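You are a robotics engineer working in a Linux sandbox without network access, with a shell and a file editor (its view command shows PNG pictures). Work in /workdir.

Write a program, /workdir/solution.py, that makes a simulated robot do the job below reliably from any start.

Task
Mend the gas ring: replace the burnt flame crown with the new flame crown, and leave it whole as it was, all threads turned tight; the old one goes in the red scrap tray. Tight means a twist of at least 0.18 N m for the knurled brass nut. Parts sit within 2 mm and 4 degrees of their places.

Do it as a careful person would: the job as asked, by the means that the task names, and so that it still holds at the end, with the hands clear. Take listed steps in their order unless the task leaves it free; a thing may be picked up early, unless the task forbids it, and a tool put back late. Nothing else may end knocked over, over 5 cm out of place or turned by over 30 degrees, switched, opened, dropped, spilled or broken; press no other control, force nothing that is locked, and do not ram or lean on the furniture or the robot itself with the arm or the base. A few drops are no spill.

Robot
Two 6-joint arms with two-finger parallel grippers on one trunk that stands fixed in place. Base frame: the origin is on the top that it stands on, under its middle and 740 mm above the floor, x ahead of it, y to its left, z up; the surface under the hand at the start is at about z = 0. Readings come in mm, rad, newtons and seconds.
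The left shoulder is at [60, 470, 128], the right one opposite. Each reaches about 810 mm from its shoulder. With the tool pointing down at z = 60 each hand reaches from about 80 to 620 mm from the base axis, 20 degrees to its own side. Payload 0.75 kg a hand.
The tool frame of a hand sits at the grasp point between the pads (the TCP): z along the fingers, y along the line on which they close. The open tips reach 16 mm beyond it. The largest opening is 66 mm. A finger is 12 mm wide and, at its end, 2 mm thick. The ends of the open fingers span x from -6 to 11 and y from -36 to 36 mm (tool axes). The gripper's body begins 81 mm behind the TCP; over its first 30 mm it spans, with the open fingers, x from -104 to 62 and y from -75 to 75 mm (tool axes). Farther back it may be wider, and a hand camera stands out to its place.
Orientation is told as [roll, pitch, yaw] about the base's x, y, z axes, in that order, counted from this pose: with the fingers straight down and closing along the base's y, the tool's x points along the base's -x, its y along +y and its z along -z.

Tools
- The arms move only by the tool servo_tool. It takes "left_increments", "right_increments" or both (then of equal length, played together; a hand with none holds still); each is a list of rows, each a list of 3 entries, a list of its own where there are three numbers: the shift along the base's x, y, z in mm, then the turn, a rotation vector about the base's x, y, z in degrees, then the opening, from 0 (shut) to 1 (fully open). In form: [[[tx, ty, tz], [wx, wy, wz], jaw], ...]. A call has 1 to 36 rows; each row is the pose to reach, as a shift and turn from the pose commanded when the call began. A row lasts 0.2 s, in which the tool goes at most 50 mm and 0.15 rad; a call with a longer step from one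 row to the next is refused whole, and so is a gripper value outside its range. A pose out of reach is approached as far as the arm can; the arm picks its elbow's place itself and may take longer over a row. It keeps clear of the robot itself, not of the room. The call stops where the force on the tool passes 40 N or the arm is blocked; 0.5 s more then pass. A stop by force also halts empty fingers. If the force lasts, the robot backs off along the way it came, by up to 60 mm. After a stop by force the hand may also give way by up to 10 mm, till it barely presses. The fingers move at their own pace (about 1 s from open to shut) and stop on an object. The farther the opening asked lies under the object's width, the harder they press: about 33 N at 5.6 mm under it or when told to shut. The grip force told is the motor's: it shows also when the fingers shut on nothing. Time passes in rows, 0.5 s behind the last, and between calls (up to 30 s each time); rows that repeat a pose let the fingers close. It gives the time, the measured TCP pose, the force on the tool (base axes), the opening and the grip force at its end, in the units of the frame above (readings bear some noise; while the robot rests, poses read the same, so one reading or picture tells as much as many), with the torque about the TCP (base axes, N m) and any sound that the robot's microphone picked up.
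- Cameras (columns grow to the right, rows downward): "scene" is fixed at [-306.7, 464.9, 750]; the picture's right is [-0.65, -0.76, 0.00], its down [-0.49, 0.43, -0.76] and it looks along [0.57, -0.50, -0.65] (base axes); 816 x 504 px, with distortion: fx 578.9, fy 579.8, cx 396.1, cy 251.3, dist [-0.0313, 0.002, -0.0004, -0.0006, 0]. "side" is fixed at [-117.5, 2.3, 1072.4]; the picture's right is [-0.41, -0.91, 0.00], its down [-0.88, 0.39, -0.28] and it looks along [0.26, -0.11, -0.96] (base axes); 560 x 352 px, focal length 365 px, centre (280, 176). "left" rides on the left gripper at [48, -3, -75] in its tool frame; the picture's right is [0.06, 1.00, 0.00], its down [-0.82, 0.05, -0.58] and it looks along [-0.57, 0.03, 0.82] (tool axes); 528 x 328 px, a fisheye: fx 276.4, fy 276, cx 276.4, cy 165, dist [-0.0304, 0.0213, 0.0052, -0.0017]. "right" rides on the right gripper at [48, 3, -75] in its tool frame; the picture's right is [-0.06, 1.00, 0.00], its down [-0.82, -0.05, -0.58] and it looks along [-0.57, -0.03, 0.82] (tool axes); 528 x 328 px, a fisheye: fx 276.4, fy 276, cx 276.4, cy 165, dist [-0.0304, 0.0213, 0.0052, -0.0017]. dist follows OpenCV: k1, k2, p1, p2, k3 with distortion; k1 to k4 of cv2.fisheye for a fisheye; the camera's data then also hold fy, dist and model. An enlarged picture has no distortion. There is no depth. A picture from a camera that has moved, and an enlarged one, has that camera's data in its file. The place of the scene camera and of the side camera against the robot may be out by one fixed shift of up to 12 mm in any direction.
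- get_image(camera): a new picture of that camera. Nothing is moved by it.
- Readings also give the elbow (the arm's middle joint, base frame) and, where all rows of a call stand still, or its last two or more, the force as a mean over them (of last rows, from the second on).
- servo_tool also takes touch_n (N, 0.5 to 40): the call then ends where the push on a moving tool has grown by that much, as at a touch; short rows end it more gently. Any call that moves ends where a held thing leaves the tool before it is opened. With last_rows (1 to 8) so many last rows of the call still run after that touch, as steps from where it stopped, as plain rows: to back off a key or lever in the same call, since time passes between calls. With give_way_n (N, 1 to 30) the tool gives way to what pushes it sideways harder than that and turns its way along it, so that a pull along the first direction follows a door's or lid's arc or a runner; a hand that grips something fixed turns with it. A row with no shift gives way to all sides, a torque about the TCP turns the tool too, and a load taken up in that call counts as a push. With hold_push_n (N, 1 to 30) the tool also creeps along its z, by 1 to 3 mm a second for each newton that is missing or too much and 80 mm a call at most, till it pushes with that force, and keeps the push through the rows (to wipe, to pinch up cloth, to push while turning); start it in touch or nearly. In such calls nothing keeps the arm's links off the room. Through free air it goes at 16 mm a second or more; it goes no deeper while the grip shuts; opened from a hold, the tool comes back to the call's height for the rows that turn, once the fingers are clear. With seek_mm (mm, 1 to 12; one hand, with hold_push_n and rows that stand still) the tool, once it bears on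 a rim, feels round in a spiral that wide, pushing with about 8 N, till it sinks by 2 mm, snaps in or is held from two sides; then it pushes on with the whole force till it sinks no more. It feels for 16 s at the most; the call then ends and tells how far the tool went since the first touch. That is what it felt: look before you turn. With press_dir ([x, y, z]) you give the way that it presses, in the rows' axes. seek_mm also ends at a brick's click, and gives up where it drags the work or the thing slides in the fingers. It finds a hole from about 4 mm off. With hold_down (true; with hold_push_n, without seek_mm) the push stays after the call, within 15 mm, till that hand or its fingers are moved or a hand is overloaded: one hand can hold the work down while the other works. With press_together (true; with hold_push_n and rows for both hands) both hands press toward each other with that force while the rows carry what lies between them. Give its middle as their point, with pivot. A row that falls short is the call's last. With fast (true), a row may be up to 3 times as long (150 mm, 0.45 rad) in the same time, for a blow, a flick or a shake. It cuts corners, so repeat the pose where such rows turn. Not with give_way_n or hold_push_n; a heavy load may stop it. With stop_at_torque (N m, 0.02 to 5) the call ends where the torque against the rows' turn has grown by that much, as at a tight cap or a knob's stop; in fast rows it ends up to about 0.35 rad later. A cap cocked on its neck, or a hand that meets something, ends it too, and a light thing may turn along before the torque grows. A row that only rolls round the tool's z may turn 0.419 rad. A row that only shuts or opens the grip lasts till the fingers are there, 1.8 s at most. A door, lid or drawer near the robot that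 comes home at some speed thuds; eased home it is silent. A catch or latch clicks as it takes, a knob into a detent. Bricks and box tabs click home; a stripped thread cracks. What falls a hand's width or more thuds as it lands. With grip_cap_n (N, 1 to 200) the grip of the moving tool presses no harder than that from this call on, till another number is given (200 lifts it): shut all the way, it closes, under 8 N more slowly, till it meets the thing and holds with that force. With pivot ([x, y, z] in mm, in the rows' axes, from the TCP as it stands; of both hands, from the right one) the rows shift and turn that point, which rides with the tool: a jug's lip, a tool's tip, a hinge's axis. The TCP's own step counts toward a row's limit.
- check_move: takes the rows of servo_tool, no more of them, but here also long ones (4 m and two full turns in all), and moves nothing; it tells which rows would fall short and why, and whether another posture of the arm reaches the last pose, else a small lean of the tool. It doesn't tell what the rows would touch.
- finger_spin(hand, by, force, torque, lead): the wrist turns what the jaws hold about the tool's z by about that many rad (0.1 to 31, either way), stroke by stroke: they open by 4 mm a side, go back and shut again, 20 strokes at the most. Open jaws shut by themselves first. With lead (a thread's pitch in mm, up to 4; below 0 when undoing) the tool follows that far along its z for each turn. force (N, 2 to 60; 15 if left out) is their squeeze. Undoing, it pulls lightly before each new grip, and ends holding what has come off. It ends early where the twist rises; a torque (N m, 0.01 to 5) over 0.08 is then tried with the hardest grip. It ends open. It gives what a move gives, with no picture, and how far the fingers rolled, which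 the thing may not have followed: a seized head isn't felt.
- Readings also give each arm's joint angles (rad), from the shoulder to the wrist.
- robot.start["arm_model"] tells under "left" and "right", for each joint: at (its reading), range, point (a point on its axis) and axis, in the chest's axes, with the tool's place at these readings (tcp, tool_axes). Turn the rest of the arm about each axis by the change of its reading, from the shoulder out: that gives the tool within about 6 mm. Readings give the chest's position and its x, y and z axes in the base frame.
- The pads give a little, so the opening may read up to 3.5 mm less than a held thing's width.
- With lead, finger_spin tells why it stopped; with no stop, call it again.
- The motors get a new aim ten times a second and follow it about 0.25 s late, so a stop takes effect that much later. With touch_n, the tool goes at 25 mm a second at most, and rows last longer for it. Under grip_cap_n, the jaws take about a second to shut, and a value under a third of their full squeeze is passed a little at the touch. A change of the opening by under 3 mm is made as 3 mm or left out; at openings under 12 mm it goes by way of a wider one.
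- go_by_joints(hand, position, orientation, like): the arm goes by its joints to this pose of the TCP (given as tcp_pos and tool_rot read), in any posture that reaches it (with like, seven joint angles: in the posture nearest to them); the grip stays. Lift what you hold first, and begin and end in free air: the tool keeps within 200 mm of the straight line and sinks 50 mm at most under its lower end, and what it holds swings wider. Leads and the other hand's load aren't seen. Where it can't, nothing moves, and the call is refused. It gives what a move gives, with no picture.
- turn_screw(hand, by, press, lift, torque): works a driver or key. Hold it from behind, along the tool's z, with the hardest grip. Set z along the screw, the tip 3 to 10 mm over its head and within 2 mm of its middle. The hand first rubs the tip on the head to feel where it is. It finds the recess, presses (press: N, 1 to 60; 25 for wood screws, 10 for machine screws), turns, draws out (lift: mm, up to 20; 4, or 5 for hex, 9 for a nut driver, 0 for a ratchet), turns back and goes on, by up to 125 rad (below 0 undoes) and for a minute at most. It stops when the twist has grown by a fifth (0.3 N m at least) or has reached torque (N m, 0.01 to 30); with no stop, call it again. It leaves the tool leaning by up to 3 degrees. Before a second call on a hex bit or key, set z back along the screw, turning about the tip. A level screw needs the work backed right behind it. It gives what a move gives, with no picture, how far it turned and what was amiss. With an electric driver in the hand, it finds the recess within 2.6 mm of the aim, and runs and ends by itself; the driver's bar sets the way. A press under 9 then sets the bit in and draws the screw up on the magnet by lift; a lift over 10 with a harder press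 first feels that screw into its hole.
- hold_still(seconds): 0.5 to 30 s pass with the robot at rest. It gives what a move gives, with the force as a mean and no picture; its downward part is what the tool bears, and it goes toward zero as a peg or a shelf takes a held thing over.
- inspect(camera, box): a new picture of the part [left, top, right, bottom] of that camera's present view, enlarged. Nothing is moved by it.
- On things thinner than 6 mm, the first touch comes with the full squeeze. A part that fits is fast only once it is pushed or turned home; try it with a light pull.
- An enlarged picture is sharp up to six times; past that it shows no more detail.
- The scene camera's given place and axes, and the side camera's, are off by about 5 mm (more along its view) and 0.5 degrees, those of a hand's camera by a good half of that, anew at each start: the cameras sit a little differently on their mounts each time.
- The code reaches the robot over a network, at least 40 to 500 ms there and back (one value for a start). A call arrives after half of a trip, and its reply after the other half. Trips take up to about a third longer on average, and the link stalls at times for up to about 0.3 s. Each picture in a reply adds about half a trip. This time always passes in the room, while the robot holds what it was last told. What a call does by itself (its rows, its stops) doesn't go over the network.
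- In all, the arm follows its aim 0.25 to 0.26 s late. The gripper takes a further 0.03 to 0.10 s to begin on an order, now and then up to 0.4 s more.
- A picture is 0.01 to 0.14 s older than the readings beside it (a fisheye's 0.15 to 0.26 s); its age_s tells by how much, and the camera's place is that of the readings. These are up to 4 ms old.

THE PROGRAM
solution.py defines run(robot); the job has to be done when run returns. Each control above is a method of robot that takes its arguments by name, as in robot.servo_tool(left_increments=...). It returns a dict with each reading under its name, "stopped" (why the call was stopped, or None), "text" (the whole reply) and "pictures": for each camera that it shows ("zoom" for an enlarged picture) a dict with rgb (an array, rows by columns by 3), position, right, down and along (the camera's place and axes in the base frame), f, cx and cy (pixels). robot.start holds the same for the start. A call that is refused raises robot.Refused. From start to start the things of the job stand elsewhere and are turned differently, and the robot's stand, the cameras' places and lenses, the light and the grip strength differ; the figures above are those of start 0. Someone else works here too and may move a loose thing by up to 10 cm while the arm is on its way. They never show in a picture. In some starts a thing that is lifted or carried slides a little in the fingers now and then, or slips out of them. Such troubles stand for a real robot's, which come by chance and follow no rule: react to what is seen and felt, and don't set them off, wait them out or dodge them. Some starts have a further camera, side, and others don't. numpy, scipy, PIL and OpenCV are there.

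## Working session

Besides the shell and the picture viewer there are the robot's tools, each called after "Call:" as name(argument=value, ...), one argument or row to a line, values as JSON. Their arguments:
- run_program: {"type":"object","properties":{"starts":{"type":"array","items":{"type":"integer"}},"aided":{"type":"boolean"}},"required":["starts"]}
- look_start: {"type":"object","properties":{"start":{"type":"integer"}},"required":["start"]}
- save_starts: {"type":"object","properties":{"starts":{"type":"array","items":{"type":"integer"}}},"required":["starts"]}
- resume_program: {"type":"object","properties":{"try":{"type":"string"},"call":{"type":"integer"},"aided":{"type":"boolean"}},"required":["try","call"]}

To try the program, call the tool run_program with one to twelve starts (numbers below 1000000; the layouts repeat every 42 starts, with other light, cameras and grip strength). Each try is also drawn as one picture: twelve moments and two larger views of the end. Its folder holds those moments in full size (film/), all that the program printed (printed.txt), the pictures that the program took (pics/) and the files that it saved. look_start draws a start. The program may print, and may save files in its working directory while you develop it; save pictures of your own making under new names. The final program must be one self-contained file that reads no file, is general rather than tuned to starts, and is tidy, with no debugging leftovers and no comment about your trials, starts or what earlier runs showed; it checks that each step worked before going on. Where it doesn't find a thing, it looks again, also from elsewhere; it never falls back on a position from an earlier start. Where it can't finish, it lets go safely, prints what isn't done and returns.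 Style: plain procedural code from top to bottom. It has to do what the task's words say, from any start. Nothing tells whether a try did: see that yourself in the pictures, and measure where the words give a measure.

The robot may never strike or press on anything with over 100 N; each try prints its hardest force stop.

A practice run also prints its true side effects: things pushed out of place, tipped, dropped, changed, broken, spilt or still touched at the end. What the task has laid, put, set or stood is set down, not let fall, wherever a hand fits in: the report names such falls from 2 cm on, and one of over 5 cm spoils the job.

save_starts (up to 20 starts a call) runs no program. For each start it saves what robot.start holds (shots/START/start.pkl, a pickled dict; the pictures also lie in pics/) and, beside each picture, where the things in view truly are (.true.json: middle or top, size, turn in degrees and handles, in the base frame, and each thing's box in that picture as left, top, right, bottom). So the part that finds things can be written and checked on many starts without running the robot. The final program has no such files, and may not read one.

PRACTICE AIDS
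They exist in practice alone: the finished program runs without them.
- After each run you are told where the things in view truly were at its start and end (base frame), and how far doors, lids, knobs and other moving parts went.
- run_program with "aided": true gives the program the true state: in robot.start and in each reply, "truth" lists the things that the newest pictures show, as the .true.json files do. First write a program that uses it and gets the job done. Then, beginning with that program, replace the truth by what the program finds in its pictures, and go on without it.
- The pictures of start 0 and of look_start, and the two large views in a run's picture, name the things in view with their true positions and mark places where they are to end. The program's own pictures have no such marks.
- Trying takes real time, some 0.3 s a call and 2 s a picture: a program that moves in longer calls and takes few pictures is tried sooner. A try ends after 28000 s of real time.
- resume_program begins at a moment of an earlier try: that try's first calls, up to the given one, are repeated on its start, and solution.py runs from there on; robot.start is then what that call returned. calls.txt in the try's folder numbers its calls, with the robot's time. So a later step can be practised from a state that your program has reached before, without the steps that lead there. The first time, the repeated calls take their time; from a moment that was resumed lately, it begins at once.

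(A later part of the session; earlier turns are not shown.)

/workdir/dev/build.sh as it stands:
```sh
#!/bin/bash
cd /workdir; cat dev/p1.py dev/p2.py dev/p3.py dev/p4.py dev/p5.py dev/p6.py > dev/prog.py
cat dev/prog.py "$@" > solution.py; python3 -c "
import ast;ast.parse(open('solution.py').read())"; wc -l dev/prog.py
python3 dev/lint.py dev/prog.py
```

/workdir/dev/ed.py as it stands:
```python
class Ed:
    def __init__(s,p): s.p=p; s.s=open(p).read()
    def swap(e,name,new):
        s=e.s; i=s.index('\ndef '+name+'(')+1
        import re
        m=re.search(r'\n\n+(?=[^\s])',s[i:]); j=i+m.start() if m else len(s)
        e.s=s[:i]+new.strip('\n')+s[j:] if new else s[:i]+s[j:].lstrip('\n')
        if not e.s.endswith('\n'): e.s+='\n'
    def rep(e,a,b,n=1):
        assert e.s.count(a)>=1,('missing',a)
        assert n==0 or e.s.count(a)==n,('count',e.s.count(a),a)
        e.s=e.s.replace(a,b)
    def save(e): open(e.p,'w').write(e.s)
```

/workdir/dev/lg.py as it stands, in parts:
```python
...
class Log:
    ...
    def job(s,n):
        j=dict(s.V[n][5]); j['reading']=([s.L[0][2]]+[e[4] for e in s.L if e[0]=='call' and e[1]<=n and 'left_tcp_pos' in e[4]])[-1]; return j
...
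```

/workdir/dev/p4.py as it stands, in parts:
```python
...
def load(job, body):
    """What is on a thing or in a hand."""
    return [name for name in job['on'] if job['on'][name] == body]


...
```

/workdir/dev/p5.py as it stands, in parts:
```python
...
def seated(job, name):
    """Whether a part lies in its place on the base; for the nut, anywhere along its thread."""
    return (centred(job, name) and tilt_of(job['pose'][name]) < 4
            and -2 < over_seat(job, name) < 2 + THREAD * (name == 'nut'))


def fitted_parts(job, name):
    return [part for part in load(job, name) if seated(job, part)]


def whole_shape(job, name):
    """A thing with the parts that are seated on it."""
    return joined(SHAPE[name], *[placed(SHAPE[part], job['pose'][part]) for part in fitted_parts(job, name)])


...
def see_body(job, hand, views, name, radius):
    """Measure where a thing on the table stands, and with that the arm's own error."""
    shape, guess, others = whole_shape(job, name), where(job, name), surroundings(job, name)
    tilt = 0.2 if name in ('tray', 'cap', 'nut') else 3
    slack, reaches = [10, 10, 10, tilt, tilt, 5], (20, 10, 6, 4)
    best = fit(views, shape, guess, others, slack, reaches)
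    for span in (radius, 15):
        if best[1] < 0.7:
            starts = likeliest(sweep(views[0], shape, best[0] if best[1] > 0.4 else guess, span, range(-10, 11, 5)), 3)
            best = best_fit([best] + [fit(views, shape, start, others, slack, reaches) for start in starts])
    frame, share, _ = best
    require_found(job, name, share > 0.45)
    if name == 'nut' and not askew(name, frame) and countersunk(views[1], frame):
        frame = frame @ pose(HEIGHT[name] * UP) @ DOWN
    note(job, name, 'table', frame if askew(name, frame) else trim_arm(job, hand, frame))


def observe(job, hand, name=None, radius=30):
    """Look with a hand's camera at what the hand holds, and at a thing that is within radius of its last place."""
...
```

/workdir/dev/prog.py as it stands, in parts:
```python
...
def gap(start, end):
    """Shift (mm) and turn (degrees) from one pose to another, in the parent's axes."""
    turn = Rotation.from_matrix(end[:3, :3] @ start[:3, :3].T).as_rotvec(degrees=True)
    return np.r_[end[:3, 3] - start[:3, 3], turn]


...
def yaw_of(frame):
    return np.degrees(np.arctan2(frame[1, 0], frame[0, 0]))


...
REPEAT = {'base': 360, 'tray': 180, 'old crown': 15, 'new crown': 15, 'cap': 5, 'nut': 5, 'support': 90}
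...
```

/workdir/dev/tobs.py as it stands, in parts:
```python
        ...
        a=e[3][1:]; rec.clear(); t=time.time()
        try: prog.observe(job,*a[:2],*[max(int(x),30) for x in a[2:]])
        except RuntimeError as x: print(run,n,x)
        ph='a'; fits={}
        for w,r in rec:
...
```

```bash
cd /workdir; export OPENBLAS_NUM_THREADS=1; python3 - <<'EOF'
import sys; sys.path.insert(0,'dev')
from ed import *
e=Ed('dev/p5.py')
e.swap('fitted_parts','''
def fitted_parts(job, name):
    """The seated parts that help to measure a thing. A crown doesn't: it turns freely, and its teeth mislead."""
    return [part for part in load(job, name) if seated(job, part) and 'crown' not in part]
''')
e.rep('''    """A thing with the parts that are seated on it."""\n''','')
e.swap('turns','''
def turns(name, limit=180):
    """The turns, up to a limit either way, in which a thing looks different."""
    angles = np.arange(0, REPEAT[name], 5) - REPEAT[name] // 10 * 5
    return angles[abs(angles) <= limit]
''')
e.rep("span, range(-10, 11, 5)), 3)","span, turns(name, 40)), 3)")
e.save()
e=Ed('dev/tobs.py')
e.rep("        try: prog.observe(","        y0=job['pose']['base']\n        try: prog.observe(")
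e.rep("        ph='a'; fits={}","        if abs(gap(y0,job['pose']['base'])[5])>5: print(run,n,'yaw jump %.0f -> %.0f'%(yaw_of(y0),yaw_of(job['pose']['base'])))\n        ph='a'; fits={}")
e.save()
EOF
dev/build.sh dev/debug.py
(python3 dev/tobs.py runs/033_start3 crown > /tmp/a.txt & python3 dev/tobs.py runs/033_start4 runs/033_start5 runs/033_start6 runs/033_start16 runs/033_start26 > /tmp/b.txt; wait); cat /tmp/a.txt /tmp/b.txt
```

```text
1192 dev/prog.py
unused: ['run'] long lines: []
runs/033_start3 265 yaw jump -80 -> -66
runs/033_start3 269 yaw jump -110 -> -66
runs/033_start3 280 yaw jump -110 -> -66
runs/033_start3 348 yaw jump -110 -> -156
runs/033_start3 351 yaw jump -115 -> -156
runs/033_start3 356 yaw jump -100 -> -66
runs/033_start3 365 yaw jump -113 -> -66
runs/033_start3 387 yaw jump -109 -> -66
runs/033_start3 394 yaw jump -110 -> -66
old crown tray  body old crown 5 wide 3 0.79/727(3:281) 0.85/735(3:270) 0.92/598(3:263) med 0.92
old crown tray  part old crown 5 wide 0 0.62/784(3:281) 0.67/675(3:266) 0.67/664(3:263) med 0.67
old crown tray  held old crown 2 wide 0 0.57/927(3:300) 0.67/930(3:304) med 0.67
old crown tray  body tray      2 wide 0 0.84/100(3:300) 0.92/85(3:304) med 0.92
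new crown base  body new crown 5 wide 1 0.77/622(3:338) 0.81/525(3:333) 0.84/375(3:327) med 0.84
new crown base  held new crown 5 wide 0 0.73/571(3:352) 0.73/570(3:349) 0.73/561(3:357) med 0.73
new crown base  body base      5 wide 5 0.76/733(3:352) 0.78/690(3:349) 0.81/724(3:388) med 0.81
new crown base  part new crown 1 wide 0 0.82/428(3:395) med 0.82
runs/033_start5 75 yaw jump -104 -> -97
runs/033_start5 360 yaw jump -97 -> -104
runs/033_start5 448 yaw jump -104 -> -97
runs/033_start5 798 yaw jump -97 -> -104Traceback (most recent call last):
  File "/workdir/dev/tobs.py", line 33, in <module>
    out[(step,'body' if w=='+' else 'held' if ph=='a' else 'part',w if w!='+' else a[1])].append(max(v)+(run[-2:].strip('t'),n+1,len(v)))
                                                                                   ~^^^
IndexError: list index out of range
```

```bash
cd /workdir; export OPENBLAS_NUM_THREADS=1; sed -i "s/w if w!='+' else a\[1\]/w if w!='+' else (a+['?'])[1]/" dev/tobs.py
(python3 dev/tobs.py runs/033_start4 runs/033_start5 runs/033_start6 > /tmp/a.txt & python3 dev/tobs.py runs/033_start16 runs/033_start26 > /tmp/b.txt; wait); cat /tmp/a.txt /tmp/b.txt | awk '{for(i=1;i<=NF;i++) if($i=="wide"){ if($(i+2)+0<0.66) print; next}; print}'
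```

```text
runs/033_start5 75 yaw jump -104 -> -97
runs/033_start5 360 yaw jump -97 -> -104
runs/033_start5 448 yaw jump -104 -> -97
runs/033_start5 798 yaw jump -97 -> -104
nut table       body nut       48 wide 23 0.49/139(4:146) 0.55/138(4:134) 0.55/138(4:153) med 0.70
nut table       part nut       38 wide 0 0.49/140(4:146) 0.52/142(4:128) 0.52/140(4:134) med 0.62
nut table       held nut       3 wide 0 0.53/91(6:220) 0.60/88(4:172) 0.62/90(5:202) med 0.60
old crown tray  part old crown 15 wide 0 0.58/1004(4:257) 0.61/991(6:346) 0.62/1059(6:315) med 0.66
old crown tray  held old crown 6 wide 0 0.55/1061(4:271) 0.56/1124(6:328) 0.57/1077(4:275) med 0.57
new crown base  held new crown 15 wide 0 0.62/551(6:402) 0.63/534(4:381) 0.65/571(5:374) med 0.70
nut base        body nut       65 wide 2 0.54/144(6:637) 0.57/144(4:598) 0.62/138(6:537) med 0.78
nut base        held nut       15 wide 0 0.52/98(6:551) 0.52/88(4:532) 0.54/92(5:534) med 0.59
nut base        part nut       51 wide 0 0.50/140(4:598) 0.54/143(6:637) 0.55/141(4:608) med 0.65
support base    body support   15 wide 1 0.55/1365(6:863) 0.86/1377(4:842) 0.88/1504(5:860) med 0.89
nut table       body ?         1 wide 1 0.58/92(6:220) med 0.58
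runs/033_start26 589 the nut is not where it was
nut table       body nut       31 wide 3 0.55/152(26:185) 0.56/148(26:179) 0.57/149(26:154) med 0.74
nut table       part nut       26 wide 0 0.52/152(26:179) 0.52/151(26:185) 0.55/148(26:154) med 0.59
nut table       held nut       2 wide 0 0.58/93(16:200) 0.61/93(26:207) med 0.61
old crown tray  body old crown 15 wide 1 0.65/695(26:354) 0.72/746(16:325) 0.73/735(16:299) med 0.84
old crown tray  part old crown 14 wide 0 0.09/816(26:354) 0.58/805(26:317) 0.59/1068(16:325) med 0.67
old crown tray  held old crown 4 wide 0 0.56/871(26:337) 0.59/1079(16:340) 0.60/867(26:341) med 0.60
new crown base  held new crown 10 wide 0 0.65/544(16:411) 0.66/569(26:417) 0.69/535(16:408) med 0.71
nut base        body nut       47 wide 3 0.00/150(26:590) 0.56/154(16:685) 0.61/141(16:546) med 0.79
nut base        held nut       10 wide 0 0.53/95(16:561) 0.53/95(26:632) 0.56/95(16:558) med 0.58
nut base        part nut       34 wide 0 0.55/154(16:685) 0.56/147(16:655) 0.59/147(16:661) med 0.66
```

Call:
run_program(
  starts=[49,51,52,53,54,55,59,60,63,64],
  aided=true,
)

```text
start 49: the program ran to its end; ended at 1020 s after 848 calls; force stops 0; side effects: none; picture: runs/034_start49/film.png
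truly, at the start (base frame, mm): cast iron gas ring middle [293.0, 27.0, 41.0], turned -24.0 degrees; new flame crown middle [400.0, 341.0, 7.0], turned 125.0 degrees; enamel burner cap middle [256.0, 44.0, 65.0], turned -24.0 degrees; pan support middle [256.0, 44.0, 75.0], turned -24.0 degrees; knurled brass nut middle [256.0, 44.0, 76.0], turned -24.0 degrees; burnt flame crown middle [256.0, 44.0, 53.0], turned -24.0 degrees; scrap top [431.0, -402.0, 4.0], turned -65.0 degrees; leaflet middle [618.0, -91.0, 133.0], turned -90.0 degrees; red scrap tray middle [431.0, -402.0, 13.0], turned -65.0 degrees
truly, at the end (base frame, mm): cast iron gas ring middle [292.0, 29.0, 41.0], turned -24.0 degrees; new flame crown middle [256.0, 45.0, 53.0], turned 80.0 degrees; enamel burner cap middle [256.0, 45.0, 64.0], turned -18.0 degrees; pan support middle [255.0, 45.0, 75.0], turned -24.0 degrees; knurled brass nut middle [256.0, 45.0, 75.0], turned 105.0 degrees; burnt flame crown middle [431.0, -400.0, 11.0], turned -78.0 degrees; scrap top [431.0, -402.0, 4.0], turned -65.0 degrees; red scrap tray middle [431.0, -402.0, 13.0], turned -65.0 degrees; short mould end middle [360.0, 582.0, 35.0], turned 0.0 degrees; draining block middle [360.0, 610.0, 10.0], turned -90.0 degrees; short mould end middle [360.0, 638.0, 35.0], turned 0.0 degrees
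Bringing the nut to the base: the nut is not where it was.
The gas ring is mended.
calls 848 cpu 33

start 51: the program ran to its end; ended at 1326 s after 874 calls; force stops 0; side effects: none; picture: runs/034_start51/film.png
truly, at the start (base frame, mm): cast iron gas ring middle [239.0, -92.0, 41.0], turned -39.0 degrees; new flame crown middle [326.0, 252.0, 7.0], turned 57.0 degrees; enamel burner cap middle [208.0, -67.0, 65.0], turned -39.0 degrees; pan support middle [208.0, -67.0, 75.0], turned -39.0 degrees; knurled brass nut middle [208.0, -67.0, 76.0], turned -39.0 degrees; burnt flame crown middle [208.0, -67.0, 53.0], turned -39.0 degrees; scrap top [287.0, -430.0, 4.0], turned -54.0 degrees; leaflet middle [516.0, -34.0, 133.0], turned -89.0 degrees; red scrap tray middle [287.0, -430.0, 13.0], turned -54.0 degrees
truly, at the end (base frame, mm): cast iron gas ring middle [236.0, -99.0, 41.0], turned -39.0 degrees; new flame crown middle [204.0, -73.0, 53.0], turned 22.0 degrees; enamel burner cap middle [204.0, -74.0, 64.0], turned -30.0 degrees; pan support middle [204.0, -73.0, 75.0], turned -39.0 degrees; knurled brass nut middle [204.0, -73.0, 75.0], turned 130.0 degrees; burnt flame crown middle [287.0, -430.0, 11.0], turned -101.0 degrees; scrap top [287.0, -430.0, 4.0], turned -54.0 degrees; red scrap tray middle [287.0, -430.0, 13.0], turned -54.0 degrees; short mould end middle [360.0, 582.0, 35.0], turned 0.0 degrees; draining block middle [360.0, 610.0, 10.0], turned -90.0 degrees; short mould end middle [360.0, 638.0, 35.0], turned 0.0 degrees; leaflet middle [516.0, -34.0, 133.0], turned -89.0 degrees
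The gas ring is mended.
calls 874 cpu 38

start 52: the program ran to its end; ended at 1119 s after 831 calls; force stops 0; side effects: none; picture: runs/034_start52/film.png
truly, at the start (base frame, mm): cast iron gas ring middle [279.0, -52.0, 41.0], turned -123.0 degrees; new flame crown middle [175.0, 206.0, 7.0], turned -48.0 degrees; enamel burner cap middle [301.0, -18.0, 65.0], turned -123.0 degrees; pan support middle [301.0, -18.0, 75.0], turned -123.0 degrees; knurled brass nut middle [301.0, -18.0, 76.0], turned -123.0 degrees; burnt flame crown middle [301.0, -18.0, 53.0], turned -123.0 degrees; scrap top [238.0, -374.0, 4.0], turned -75.0 degrees; red scrap tray middle [238.0, -374.0, 13.0], turned -75.0 degrees; leaflet middle [589.0, -185.0, 133.0], turned -88.0 degrees
truly, at the end (base frame, mm): cast iron gas ring middle [278.0, -54.0, 41.0], turned -124.0 degrees; new flame crown middle [300.0, -20.0, 53.0], turned -49.0 degrees; enamel burner cap middle [300.0, -20.0, 64.0], turned -139.0 degrees; pan support middle [300.0, -20.0, 75.0], turned -124.0 degrees; knurled brass nut middle [300.0, -20.0, 75.0], turned 50.0 degrees; burnt flame crown middle [235.0, -373.0, 11.0], turned -164.0 degrees; scrap top [238.0, -374.0, 4.0], turned -75.0 degrees; red scrap tray middle [238.0, -374.0, 13.0], turned -75.0 degrees; short mould end middle [360.0, 482.0, 35.0], turned 0.0 degrees; short mould end middle [360.0, 538.0, 35.0], turned 0.0 degrees; draining block middle [360.0, 510.0, 10.0], turned -90.0 degrees; leaflet middle [589.0, -185.0, 133.0], turned -88.0 degrees
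The gas ring is mended.
calls 831 cpu 31

start 53: the program ran to its end; ended at 1169 s after 834 calls; force stops 0; side effects: none; picture: runs/034_start53/film.png
truly, at the start (base frame, mm): cast iron gas ring middle [220.0, -69.0, 41.0], turned -84.0 degrees; new flame crown middle [271.0, 281.0, 7.0], turned -4.0 degrees; enamel burner cap middle [215.0, -29.0, 65.0], turned -84.0 degrees; pan support middle [215.0, -29.0, 75.0], turned -84.0 degrees; knurled brass nut middle [215.0, -29.0, 76.0], turned -84.0 degrees; burnt flame crown middle [215.0, -29.0, 53.0], turned -84.0 degrees; scrap top [407.0, -502.0, 4.0], turned -55.0 degrees; leaflet middle [594.0, -178.0, 133.0], turned -84.0 degrees; red scrap tray middle [407.0, -502.0, 13.0], turned -55.0 degrees
truly, at the end (base frame, mm): cast iron gas ring middle [219.0, -70.0, 41.0], turned -84.0 degrees; new flame crown middle [215.0, -29.0, 53.0], turned -39.0 degrees; enamel burner cap middle [216.0, -29.0, 64.0], turned -85.0 degrees; pan support middle [215.0, -30.0, 75.0], turned -84.0 degrees; knurled brass nut middle [215.0, -30.0, 75.0], turned 100.0 degrees; burnt flame crown middle [407.0, -500.0, 11.0], turned -160.0 degrees; scrap top [407.0, -502.0, 4.0], turned -55.0 degrees; short mould end middle [360.0, 482.0, 35.0], turned 0.0 degrees; short mould end middle [360.0, 538.0, 35.0], turned 0.0 degrees; draining block middle [360.0, 510.0, 10.0], turned -90.0 degrees; red scrap tray middle [407.0, -502.0, 13.0], turned -55.0 degrees; leaflet middle [594.0, -178.0, 133.0], turned -84.0 degrees
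The gas ring is mended.
calls 834 cpu 35

start 54: the program ran to its end; ended at 1199 s after 847 calls; force stops 0; side effects: none; picture: runs/034_start54/film.png
truly, at the start (base frame, mm): cast iron gas ring middle [266.0, 20.0, 41.0], turned -64.0 degrees; new flame crown middle [363.0, 305.0, 7.0], turned -120.0 degrees; enamel burner cap middle [248.0, 56.0, 65.0], turned -64.0 degrees; pan support middle [248.0, 56.0, 75.0], turned -64.0 degrees; knurled brass nut middle [248.0, 56.0, 76.0], turned -64.0 degrees; burnt flame crown middle [248.0, 56.0, 53.0], turned -64.0 degrees; scrap top [234.0, -285.0, 4.0], turned -94.0 degrees; leaflet middle [565.0, -135.0, 133.0], turned -88.0 degrees; red scrap tray middle [234.0, -285.0, 13.0], turned -94.0 degrees
truly, at the end (base frame, mm): cast iron gas ring middle [264.0, 24.0, 41.0], turned -64.0 degrees; new flame crown middle [246.0, 60.0, 53.0], turned -154.0 degrees; enamel burner cap middle [247.0, 61.0, 64.0], turned -76.0 degrees; pan support middle [247.0, 60.0, 75.0], turned -65.0 degrees; knurled brass nut middle [247.0, 60.0, 75.0], turned 142.0 degrees; burnt flame crown middle [231.0, -285.0, 11.0], turned -94.0 degrees; scrap top [234.0, -285.0, 4.0], turned -94.0 degrees; red scrap tray middle [234.0, -285.0, 13.0], turned -94.0 degrees; short mould end middle [360.0, 582.0, 35.0], turned 0.0 degrees; draining block middle [360.0, 610.0, 10.0], turned -90.0 degrees; short mould end middle [360.0, 638.0, 35.0], turned 0.0 degrees; leaflet middle [565.0, -135.0, 133.0], turned -88.0 degrees
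The gas ring is mended.
calls 847 cpu 28

start 55: the program ran to its end; ended at 885 s after 739 calls; force stops 0; side effects: none; picture: runs/034_start55/film.png
truly, at the start (base frame, mm): cast iron gas ring middle [268.0, -120.0, 41.0], turned -52.0 degrees; new flame crown middle [359.0, 280.0, 7.0], turned 157.0 degrees; enamel burner cap middle [243.0, -89.0, 65.0], turned -52.0 degrees; pan support middle [243.0, -89.0, 75.0], turned -52.0 degrees; knurled brass nut middle [243.0, -89.0, 76.0], turned -52.0 degrees; burnt flame crown middle [243.0, -89.0, 53.0], turned -52.0 degrees; scrap top [250.0, -422.0, 4.0], turned -108.0 degrees; leaflet middle [571.0, 31.0, 133.0], turned -83.0 degrees; red scrap tray middle [250.0, -422.0, 13.0], turned -108.0 degrees
truly, at the end (base frame, mm): cast iron gas ring middle [266.0, -124.0, 41.0], turned -51.0 degrees; new flame crown middle [242.0, -93.0, 53.0], turned 128.0 degrees; enamel burner cap middle [241.0, -92.0, 64.0], turned -47.0 degrees; pan support middle [241.0, -92.0, 75.0], turned -52.0 degrees; knurled brass nut middle [241.0, -93.0, 75.0], turned 45.0 degrees; burnt flame crown middle [250.0, -425.0, 11.0], turned -93.0 degrees; scrap top [250.0, -422.0, 4.0], turned -108.0 degrees; red scrap tray middle [250.0, -422.0, 13.0], turned -108.0 degrees; short mould end middle [360.0, 582.0, 35.0], turned 0.0 degrees; draining block middle [360.0, 610.0, 10.0], turned -90.0 degrees; short mould end middle [360.0, 638.0, 35.0], turned 0.0 degrees
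The gas ring is mended.
calls 739 cpu 30

start 59: the program ran to its end; ended at 1085 s after 899 calls; force stops 0; side effects: none; picture: runs/034_start59/film.png
truly, at the start (base frame, mm): cast iron gas ring middle [244.0, -61.0, 41.0], turned -50.0 degrees; new flame crown middle [297.0, 404.0, 7.0], turned 39.0 degrees; enamel burner cap middle [218.0, -30.0, 65.0], turned -50.0 degrees; pan support middle [218.0, -30.0, 75.0], turned -50.0 degrees; knurled brass nut middle [218.0, -30.0, 76.0], turned -50.0 degrees; burnt flame crown middle [218.0, -30.0, 53.0], turned -50.0 degrees; scrap top [229.0, -427.0, 4.0], turned -85.0 degrees; leaflet middle [608.0, -48.0, 133.0], turned -85.0 degrees; red scrap tray middle [229.0, -427.0, 13.0], turned -85.0 degrees
truly, at the end (base frame, mm): cast iron gas ring middle [244.0, -62.0, 41.0], turned -50.0 degrees; new flame crown middle [218.0, -31.0, 53.0], turned -20.0 degrees; enamel burner cap middle [218.0, -30.0, 64.0], turned -52.0 degrees; pan support middle [218.0, -33.0, 75.0], turned -50.0 degrees; knurled brass nut middle [218.0, -31.0, 75.0], turned -78.0 degrees; burnt flame crown middle [229.0, -425.0, 11.0], turned -99.0 degrees; scrap top [229.0, -427.0, 4.0], turned -85.0 degrees; red scrap tray middle [229.0, -427.0, 13.0], turned -85.0 degrees; short mould end middle [360.0, 582.0, 35.0], turned 0.0 degrees; draining block middle [360.0, 610.0, 10.0], turned -90.0 degrees; short mould end middle [360.0, 638.0, 35.0], turned 0.0 degrees
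Bringing the nut to the base: the nut is not where it was.
Bringing the nut to the base: the nut is not where it was.
The gas ring is mended.
calls 899 cpu 34

start 60: the program ran to its end; ended at 1030 s after 774 calls; force stops 0; side effects: none; picture: runs/034_start60/film.png
truly, at the start (base frame, mm): cast iron gas ring middle [240.0, -24.0, 41.0], turned -99.0 degrees; new flame crown middle [419.0, 312.0, 7.0], turned -106.0 degrees; enamel burner cap middle [247.0, 15.0, 65.0], turned -99.0 degrees; pan support middle [247.0, 15.0, 75.0], turned -99.0 degrees; knurled brass nut middle [247.0, 15.0, 76.0], turned -99.0 degrees; burnt flame crown middle [247.0, 15.0, 53.0], turned -99.0 degrees; scrap top [309.0, -373.0, 4.0], turned -113.0 degrees; leaflet middle [594.0, -117.0, 133.0], turned -84.0 degrees; red scrap tray middle [309.0, -373.0, 13.0], turned -113.0 degrees
truly, at the end (base frame, mm): cast iron gas ring middle [240.0, -24.0, 41.0], turned -100.0 degrees; new flame crown middle [247.0, 15.0, 53.0], turned -144.0 degrees; enamel burner cap middle [247.0, 15.0, 64.0], turned -114.0 degrees; pan support middle [247.0, 15.0, 75.0], turned -99.0 degrees; knurled brass nut middle [247.0, 15.0, 75.0], turned 157.0 degrees; burnt flame crown middle [309.0, -373.0, 11.0], turned -142.0 degrees; scrap top [309.0, -373.0, 4.0], turned -113.0 degrees; red scrap tray middle [309.0, -373.0, 13.0], turned -113.0 degrees; short mould end middle [360.0, 582.0, 35.0], turned 0.0 degrees; draining block middle [360.0, 610.0, 10.0], turned -90.0 degrees; short mould end middle [360.0, 638.0, 35.0], turned 0.0 degrees; leaflet middle [594.0, -117.0, 133.0], turned -84.0 degrees
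The gas ring is mended.
calls 774 cpu 39

start 63: the program ran to its end; ended at 994 s after 825 calls; force stops 0; side effects: none; picture: runs/034_start63/film.png
truly, at the start (base frame, mm): cast iron gas ring middle [242.0, 49.0, 41.0], turned -137.0 degrees; new flame crown middle [329.0, 287.0, 7.0], turned 32.0 degrees; enamel burner cap middle [272.0, 77.0, 65.0], turned -137.0 degrees; pan support middle [272.0, 77.0, 75.0], turned -137.0 degrees; knurled brass nut middle [272.0, 77.0, 76.0], turned -137.0 degrees; burnt flame crown middle [272.0, 77.0, 53.0], turned -137.0 degrees; scrap top [338.0, -421.0, 4.0], turned -67.0 degrees; leaflet middle [529.0, -63.0, 133.0], turned -88.0 degrees; red scrap tray middle [338.0, -421.0, 13.0], turned -67.0 degrees; short mould end middle [360.0, 582.0, 35.0], turned 0.0 degrees; draining block middle [360.0, 610.0, 10.0], turned -90.0 degrees
truly, at the end (base frame, mm): cast iron gas ring middle [242.0, 49.0, 41.0], turned -137.0 degrees; new flame crown middle [272.0, 77.0, 53.0], turned 14.0 degrees; enamel burner cap middle [271.0, 77.0, 64.0], turned 180.0 degrees; pan support middle [271.0, 77.0, 75.0], turned -137.0 degrees; knurled brass nut middle [271.0, 77.0, 75.0], turned 66.0 degrees; burnt flame crown middle [339.0, -419.0, 11.0], turned 174.0 degrees; scrap top [338.0, -421.0, 4.0], turned -67.0 degrees; red scrap tray middle [338.0, -421.0, 13.0], turned -67.0 degrees; short mould end middle [360.0, 582.0, 35.0], turned 0.0 degrees; draining block middle [360.0, 610.0, 10.0], turned -90.0 degrees; leaflet middle [529.0, -63.0, 133.0], turned -88.0 degrees
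The gas ring is mended.
calls 825 cpu 49

start 64: the program ran to its end; ended at 1140 s after 798 calls; force stops 0; side effects: none; picture: runs/034_start64/film.png
truly, at the start (base frame, mm): cast iron gas ring middle [238.0, -15.0, 41.0], turned -61.0 degrees; new flame crown middle [309.0, 202.0, 7.0], turned 67.0 degrees; enamel burner cap middle [219.0, 20.0, 65.0], turned -61.0 degrees; pan support middle [219.0, 20.0, 75.0], turned -61.0 degrees; knurled brass nut middle [219.0, 20.0, 76.0], turned -61.0 degrees; burnt flame crown middle [219.0, 20.0, 53.0], turned -61.0 degrees; scrap top [298.0, -266.0, 4.0], turned -85.0 degrees; red scrap tray middle [298.0, -266.0, 13.0], turned -85.0 degrees; leaflet middle [527.0, -40.0, 133.0], turned -83.0 degrees
truly, at the end (base frame, mm): cast iron gas ring middle [238.0, -16.0, 41.0], turned -61.0 degrees; new flame crown middle [219.0, 19.0, 53.0], turned 44.0 degrees; enamel burner cap middle [218.0, 19.0, 64.0], turned -11.0 degrees; pan support middle [219.0, 20.0, 75.0], turned -61.0 degrees; knurled brass nut middle [218.0, 20.0, 75.0], turned 137.0 degrees; burnt flame crown middle [300.0, -265.0, 11.0], turned -86.0 degrees; scrap top [298.0, -266.0, 4.0], turned -85.0 degrees; red scrap tray middle [298.0, -266.0, 13.0], turned -85.0 degrees; leaflet middle [527.0, -40.0, 133.0], turned -83.0 degrees
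The gas ring is mended.
calls 798 cpu 46
```

```bash
cd /workdir; export OPENBLAS_NUM_THREADS=1; cat > dev/offs.py <<'EOF'
import sys,glob; sys.path.insert(0,'/workdir/dev')
from lg import *
for run in sys.argv[1:]:
    g=Log(run); out=[]
    E=[e for e in g.L if e[0]=='enter']
    for k,e in enumerate(E):
        if e[2]=='let_go' and e[3][3]=='base' and e[3][2]!='nut':
            name=e[3][2]; ob=[x for x in E[k:] if x[2]=='observe'][0]; after=[x for x in E[k:] if x[1]>=ob[1]+2][0][4]
            R=after['pose']['base'][:2,:2]; tr=g.V[ob[1]+2][6]; s=''
            if tr:
                r=tr['ring']; stud=np.array(r[0])-40.3*np.array([np.cos(np.radians(r[2])),np.sin(np.radians(r[2]))]); s='T %4.1f %4.1f'%tuple(np.array(tr[name][0])-stud)
            out.append('%s held %4.1f %4.1f seen %4.1f %4.1f %s'%(name[:3],*(R@ob[4]['pose'][name][:2,3]),*(R@after['pose'][name][:2,3]),s))
    print(run[14:],' | '.join(out))
EOF
python3 dev/offs.py runs/033_* runs/034_*; for r in 49 59; do grep -B30 -E "TROUBLE" runs/034_start$r/trace.txt | grep -E "TRUE nut|TROUBLE| fit " | cut -c1-110 | awk '!/ fit /||++c<2{print} !/ fit /{c=0}' | tail -7; done
```

```text
16 new held  0.5 -0.5 seen  0.4 -0.4 T  0.0 -1.0 | cap held -0.5  0.0 seen -0.5  0.0 T -1.0  0.0 | sup held  0.2 -1.1 seen  0.3 -1.0 T  1.0 -1.0
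26 new held  0.7 -0.3 seen  0.7 -0.2 T  0.8 -0.5 | cap held  0.1 -0.5 seen  0.1 -0.6 T -0.2 -0.5 | sup held  0.8 -0.7 seen  1.0 -0.5 T  0.8 -0.5
3 new held  0.1 -0.6 seen  0.1 -0.5 T -0.1  0.4 | cap held -0.2  0.4 seen -0.2  0.4 T -0.1  0.4 | sup held  0.1  0.8 seen  0.1  0.6 T -0.7  1.1
4 new held  0.8 -0.4 seen  0.7 -0.3 T  1.0 -1.1 | cap held -0.4 -0.3 seen -0.3 -0.4 T -0.0 -1.1 | sup held  0.2  0.5 seen  0.1  0.5 T -0.0 -0.1
5 new held  0.0  0.2 seen -0.0  0.3 T -0.1 -0.3 | cap held  0.2  0.3 seen  0.2  0.4 T -0.1  0.7 | sup held -0.0 -0.2 seen -0.1 -0.3 T -0.1 -0.3
6 new held -0.1  0.2 seen -0.1  0.3 T -0.1  0.8 | cap held -0.3 -0.4 seen -0.3 -0.4 T -0.1 -0.2 | sup held -0.1 -1.0 seen -0.1 -0.8 T  0.9 -0.2
49 new held  0.3 -0.8 seen  0.2 -0.7 T  0.8 -0.4 | cap held  0.2 -0.3 seen  0.2 -0.4 T  0.8 -0.4 | sup held  1.2 -1.7 seen -0.6  0.0 T -0.2 -0.4
51 new held -0.1 -0.1 seen -0.1  0.4 T -0.2  1.2 | cap held  0.3  0.4 seen  0.3  0.5 T  0.8  1.2 | sup held  0.1 -0.0 seen  0.1 -0.0 T -0.7  0.6
52 new held -0.3 -0.5 seen -0.3 -0.4 T  0.1 -0.8 | cap held  0.5  0.0 seen  0.5  0.2 T  1.1  0.2 | sup held  0.3  0.1 seen  0.3  0.2 T -0.5  0.6
53 new held -0.4  0.1 seen -0.5  0.3 T  0.2 -0.1 | cap held  0.2  0.3 seen  0.2  0.3 T  0.2  0.9 | sup held  0.1 -0.2 seen -0.0 -0.0 T  0.2 -0.1
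54 new held -0.3 -0.1 seen -0.4  0.1 T -0.3  0.8 | cap held  0.1  0.4 seen  0.1  0.5 T  0.7  0.8 | sup held  0.6  0.0 seen  0.6 -0.1 T  0.7 -0.2
55 new held  0.0 -0.7 seen  0.4 -0.4 T  0.4 -0.3 | cap held  0.2  0.4 seen  0.2  0.3 T  0.4 -0.3 | sup held  0.1  0.2 seen  0.0  0.2 T  0.4  0.7
59 new held -0.2 -0.7 seen -0.2 -0.5 T -0.1 -0.9 | cap held  0.0  0.2 seen  0.1  0.3 T -0.1  0.1 | sup held  0.8  0.4 seen  0.3  0.4 T -0.1 -1.9
60 new held  0.5 -0.7 seen  0.3 -0.7 T  0.7 -0.8 | cap held  0.3 -0.4 seen  0.3 -0.5 T  0.7 -0.8 | sup held  0.5  0.4 seen  0.4  0.2 T  0.0 -0.7
63 new held  0.3 -0.0 seen  0.2 -0.0 T  0.5 -0.5 | cap held -0.2 -0.5 seen -0.1 -0.6 T -0.5 -0.5 | sup held -0.3 -0.5 seen -0.2 -0.4 T -0.5  0.5
64 new held  0.6 -0.4 seen  0.6 -0.3 T  0.5 -1.2 | cap held  0.1 -0.5 seen  0.1 -0.6 T  0.5 -1.2 | sup held -0.3 -0.3 seen  0.1 -0.1 T  0.5  0.8
 513      fit +base q 0.91 n 923 at [259.21  50.96  69.65] yaw -26.6 moved [-0.4  -0.67 -0.35 -0.14 -0.15 -0.0
 524       TRUE nut ([79.0, 53.0], [0.0, 13.0], 152.0, 0)
 526       fit +nut q 0.00 n 121 at [ 95.79 127.04   0.18] yaw -40.7 moved [-1.75 -1.83  0.18  0.    0.   -0.0
 526   TROUBLE the nut is not where it was
 514       fit +nut q 0.64 n 81 at [  56.87 -128.28    0.73] yaw -34.7 moved [-1.25  0.32  0.73  0.01  0.   -0
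 530   TROUBLE the nut is not where it was
 540      fit +nut q 0.07 n 23 at [130.15 -37.11  10.95] yaw 32.6 moved [-2.1  -1.74 -1.8   0.58 -0.9  -0.01]
 542   TROUBLE the nut is not where it was
```

```bash
cd /workdir; export OPENBLAS_NUM_THREADS=1; grep "TRUE ring" runs/034_start59/trace.txt | tail -2; tail -26 runs/034_start59/trace.txt | cut -c1-150; N=$(grep "part support" runs/034_start59/trace.txt | tail -1 | awk '{print $1}'); grep "TRUE nut" runs/034_start59/trace.txt | awk '$1>480&&$1<560'; python3 dev/lg.py 1.0 2 034_start59:$((N-1)),$N,530,542
```

```text
   0     TRUE ring ([244.0, -61.0], [0.0, 81.0], -50.0, 0)
 650       TRUE ring ([244.0, -62.0], [0.0, 81.0], -50.0, 0)
 885        TRUE new crown ([218.0, -31.0], [46.0, 60.0], -20.0, 0)
 885        TRUE cap ([218.0, -30.0], [60.0, 69.0], -52.0, 0)
 885        TRUE support ([218.0, -33.0], [56.0, 94.0], -50.0, 0)
 886     jaw 19.7 -> 19.5 0.1 shift [ 0.1   1.   -0.2   0.28 -0.06  0.01]
 888     settle [244.6 -12.9 127.2] 4 calls 2 left [-0.4  -1.3   0.3   0.13 -0.13 -0.22] F [-0.5 -0.6 -3. ]
 889     jaw 66 -> 65.7 0.1 shift [ 0.2  0.3  0.8 -0.   0.  -0. ]
 889   observe  right support
 891      fit +base q 0.46 n 1454 at [219.15 -36.56  69.31] yaw -47.7 moved [-0.42 -2.09 -0.69  2.19 -1.03  0.8 ]
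 891      fit +base q 0.46 n 1464 at [219.14 -36.56  69.31] yaw -47.7 moved [-0.01  0.    0.01 -0.   -0.01  0.  ]
 891      fit +base q 0.36 n 1292 at [219.61 -34.96  70.22] yaw -86.8 moved [ 0.46  1.6   0.92 -4.05  2.3   0.88]
 891      fit +base q 0.46 n 1458 at [219.14 -36.58  69.28] yaw -47.7 moved [-0.01 -0.02 -0.03  0.12  0.17 -4.99]
 891      fit +base q 0.46 n 1459 at [219.13 -36.56  69.3 ] yaw -47.7 moved [-0.01  0.02  0.02 -0.02  0.   -0.02]
 891      fit +base q 0.36 n 1294 at [219.61 -34.96  70.2 ] yaw -86.9 moved [ 0.48  1.63  0.92 -4.06  2.31  0.77]
 891      fit +base q 0.46 n 1450 at [219.17 -36.55  69.2 ] yaw -47.7 moved [ 0.03  0.03 -0.08  0.1   0.17 -5.  ]
 891      trim [-1.99 -2.67  1.74]
 891      fit support q 0.91 n 602 at [217.95 -39.43  57.05] yaw -48.0 moved [-0.88 -1.07  0.82 -2.28  1.14 -0.55]
 891      fit support q 0.43 n 586 at [218.36 -38.41  56.  ] yaw -47.9 moved [ 0.42  1.02 -0.   -0.    0.    0.09]
 891      part support [-0.08  0.48 56.  ] tilt 0.0 yaw -0.1 True ([218.0, -33.0], [56.0, 94.0], -50.0, 0)
 891  clear_hands 
 891   back_off 
 892    jaw 76.0 -> 66.0 0.0 shift [0. 0. 0. 0. 0. 0.]
 894    jaw 66 -> 66.0 0.0 shift [0. 0. 0. 0. 0. 0.]
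 895    jaw 75.7 -> 65.7 0.0 shift [ 0.1  0.   0.3 -0.   0.  -0. ]
 897    jaw 66 -> 65.7 0.1 shift [ 0.1   0.1   0.5   0.16 -0.01  0.  ]
 897   park  right
 899    settle [ 260.1 -360.   266. ] 5 calls 1 left [ 0.3   1.7  -1.01 -0.46 -0.27  0.35] F [1.8 1.1 2.4]
```

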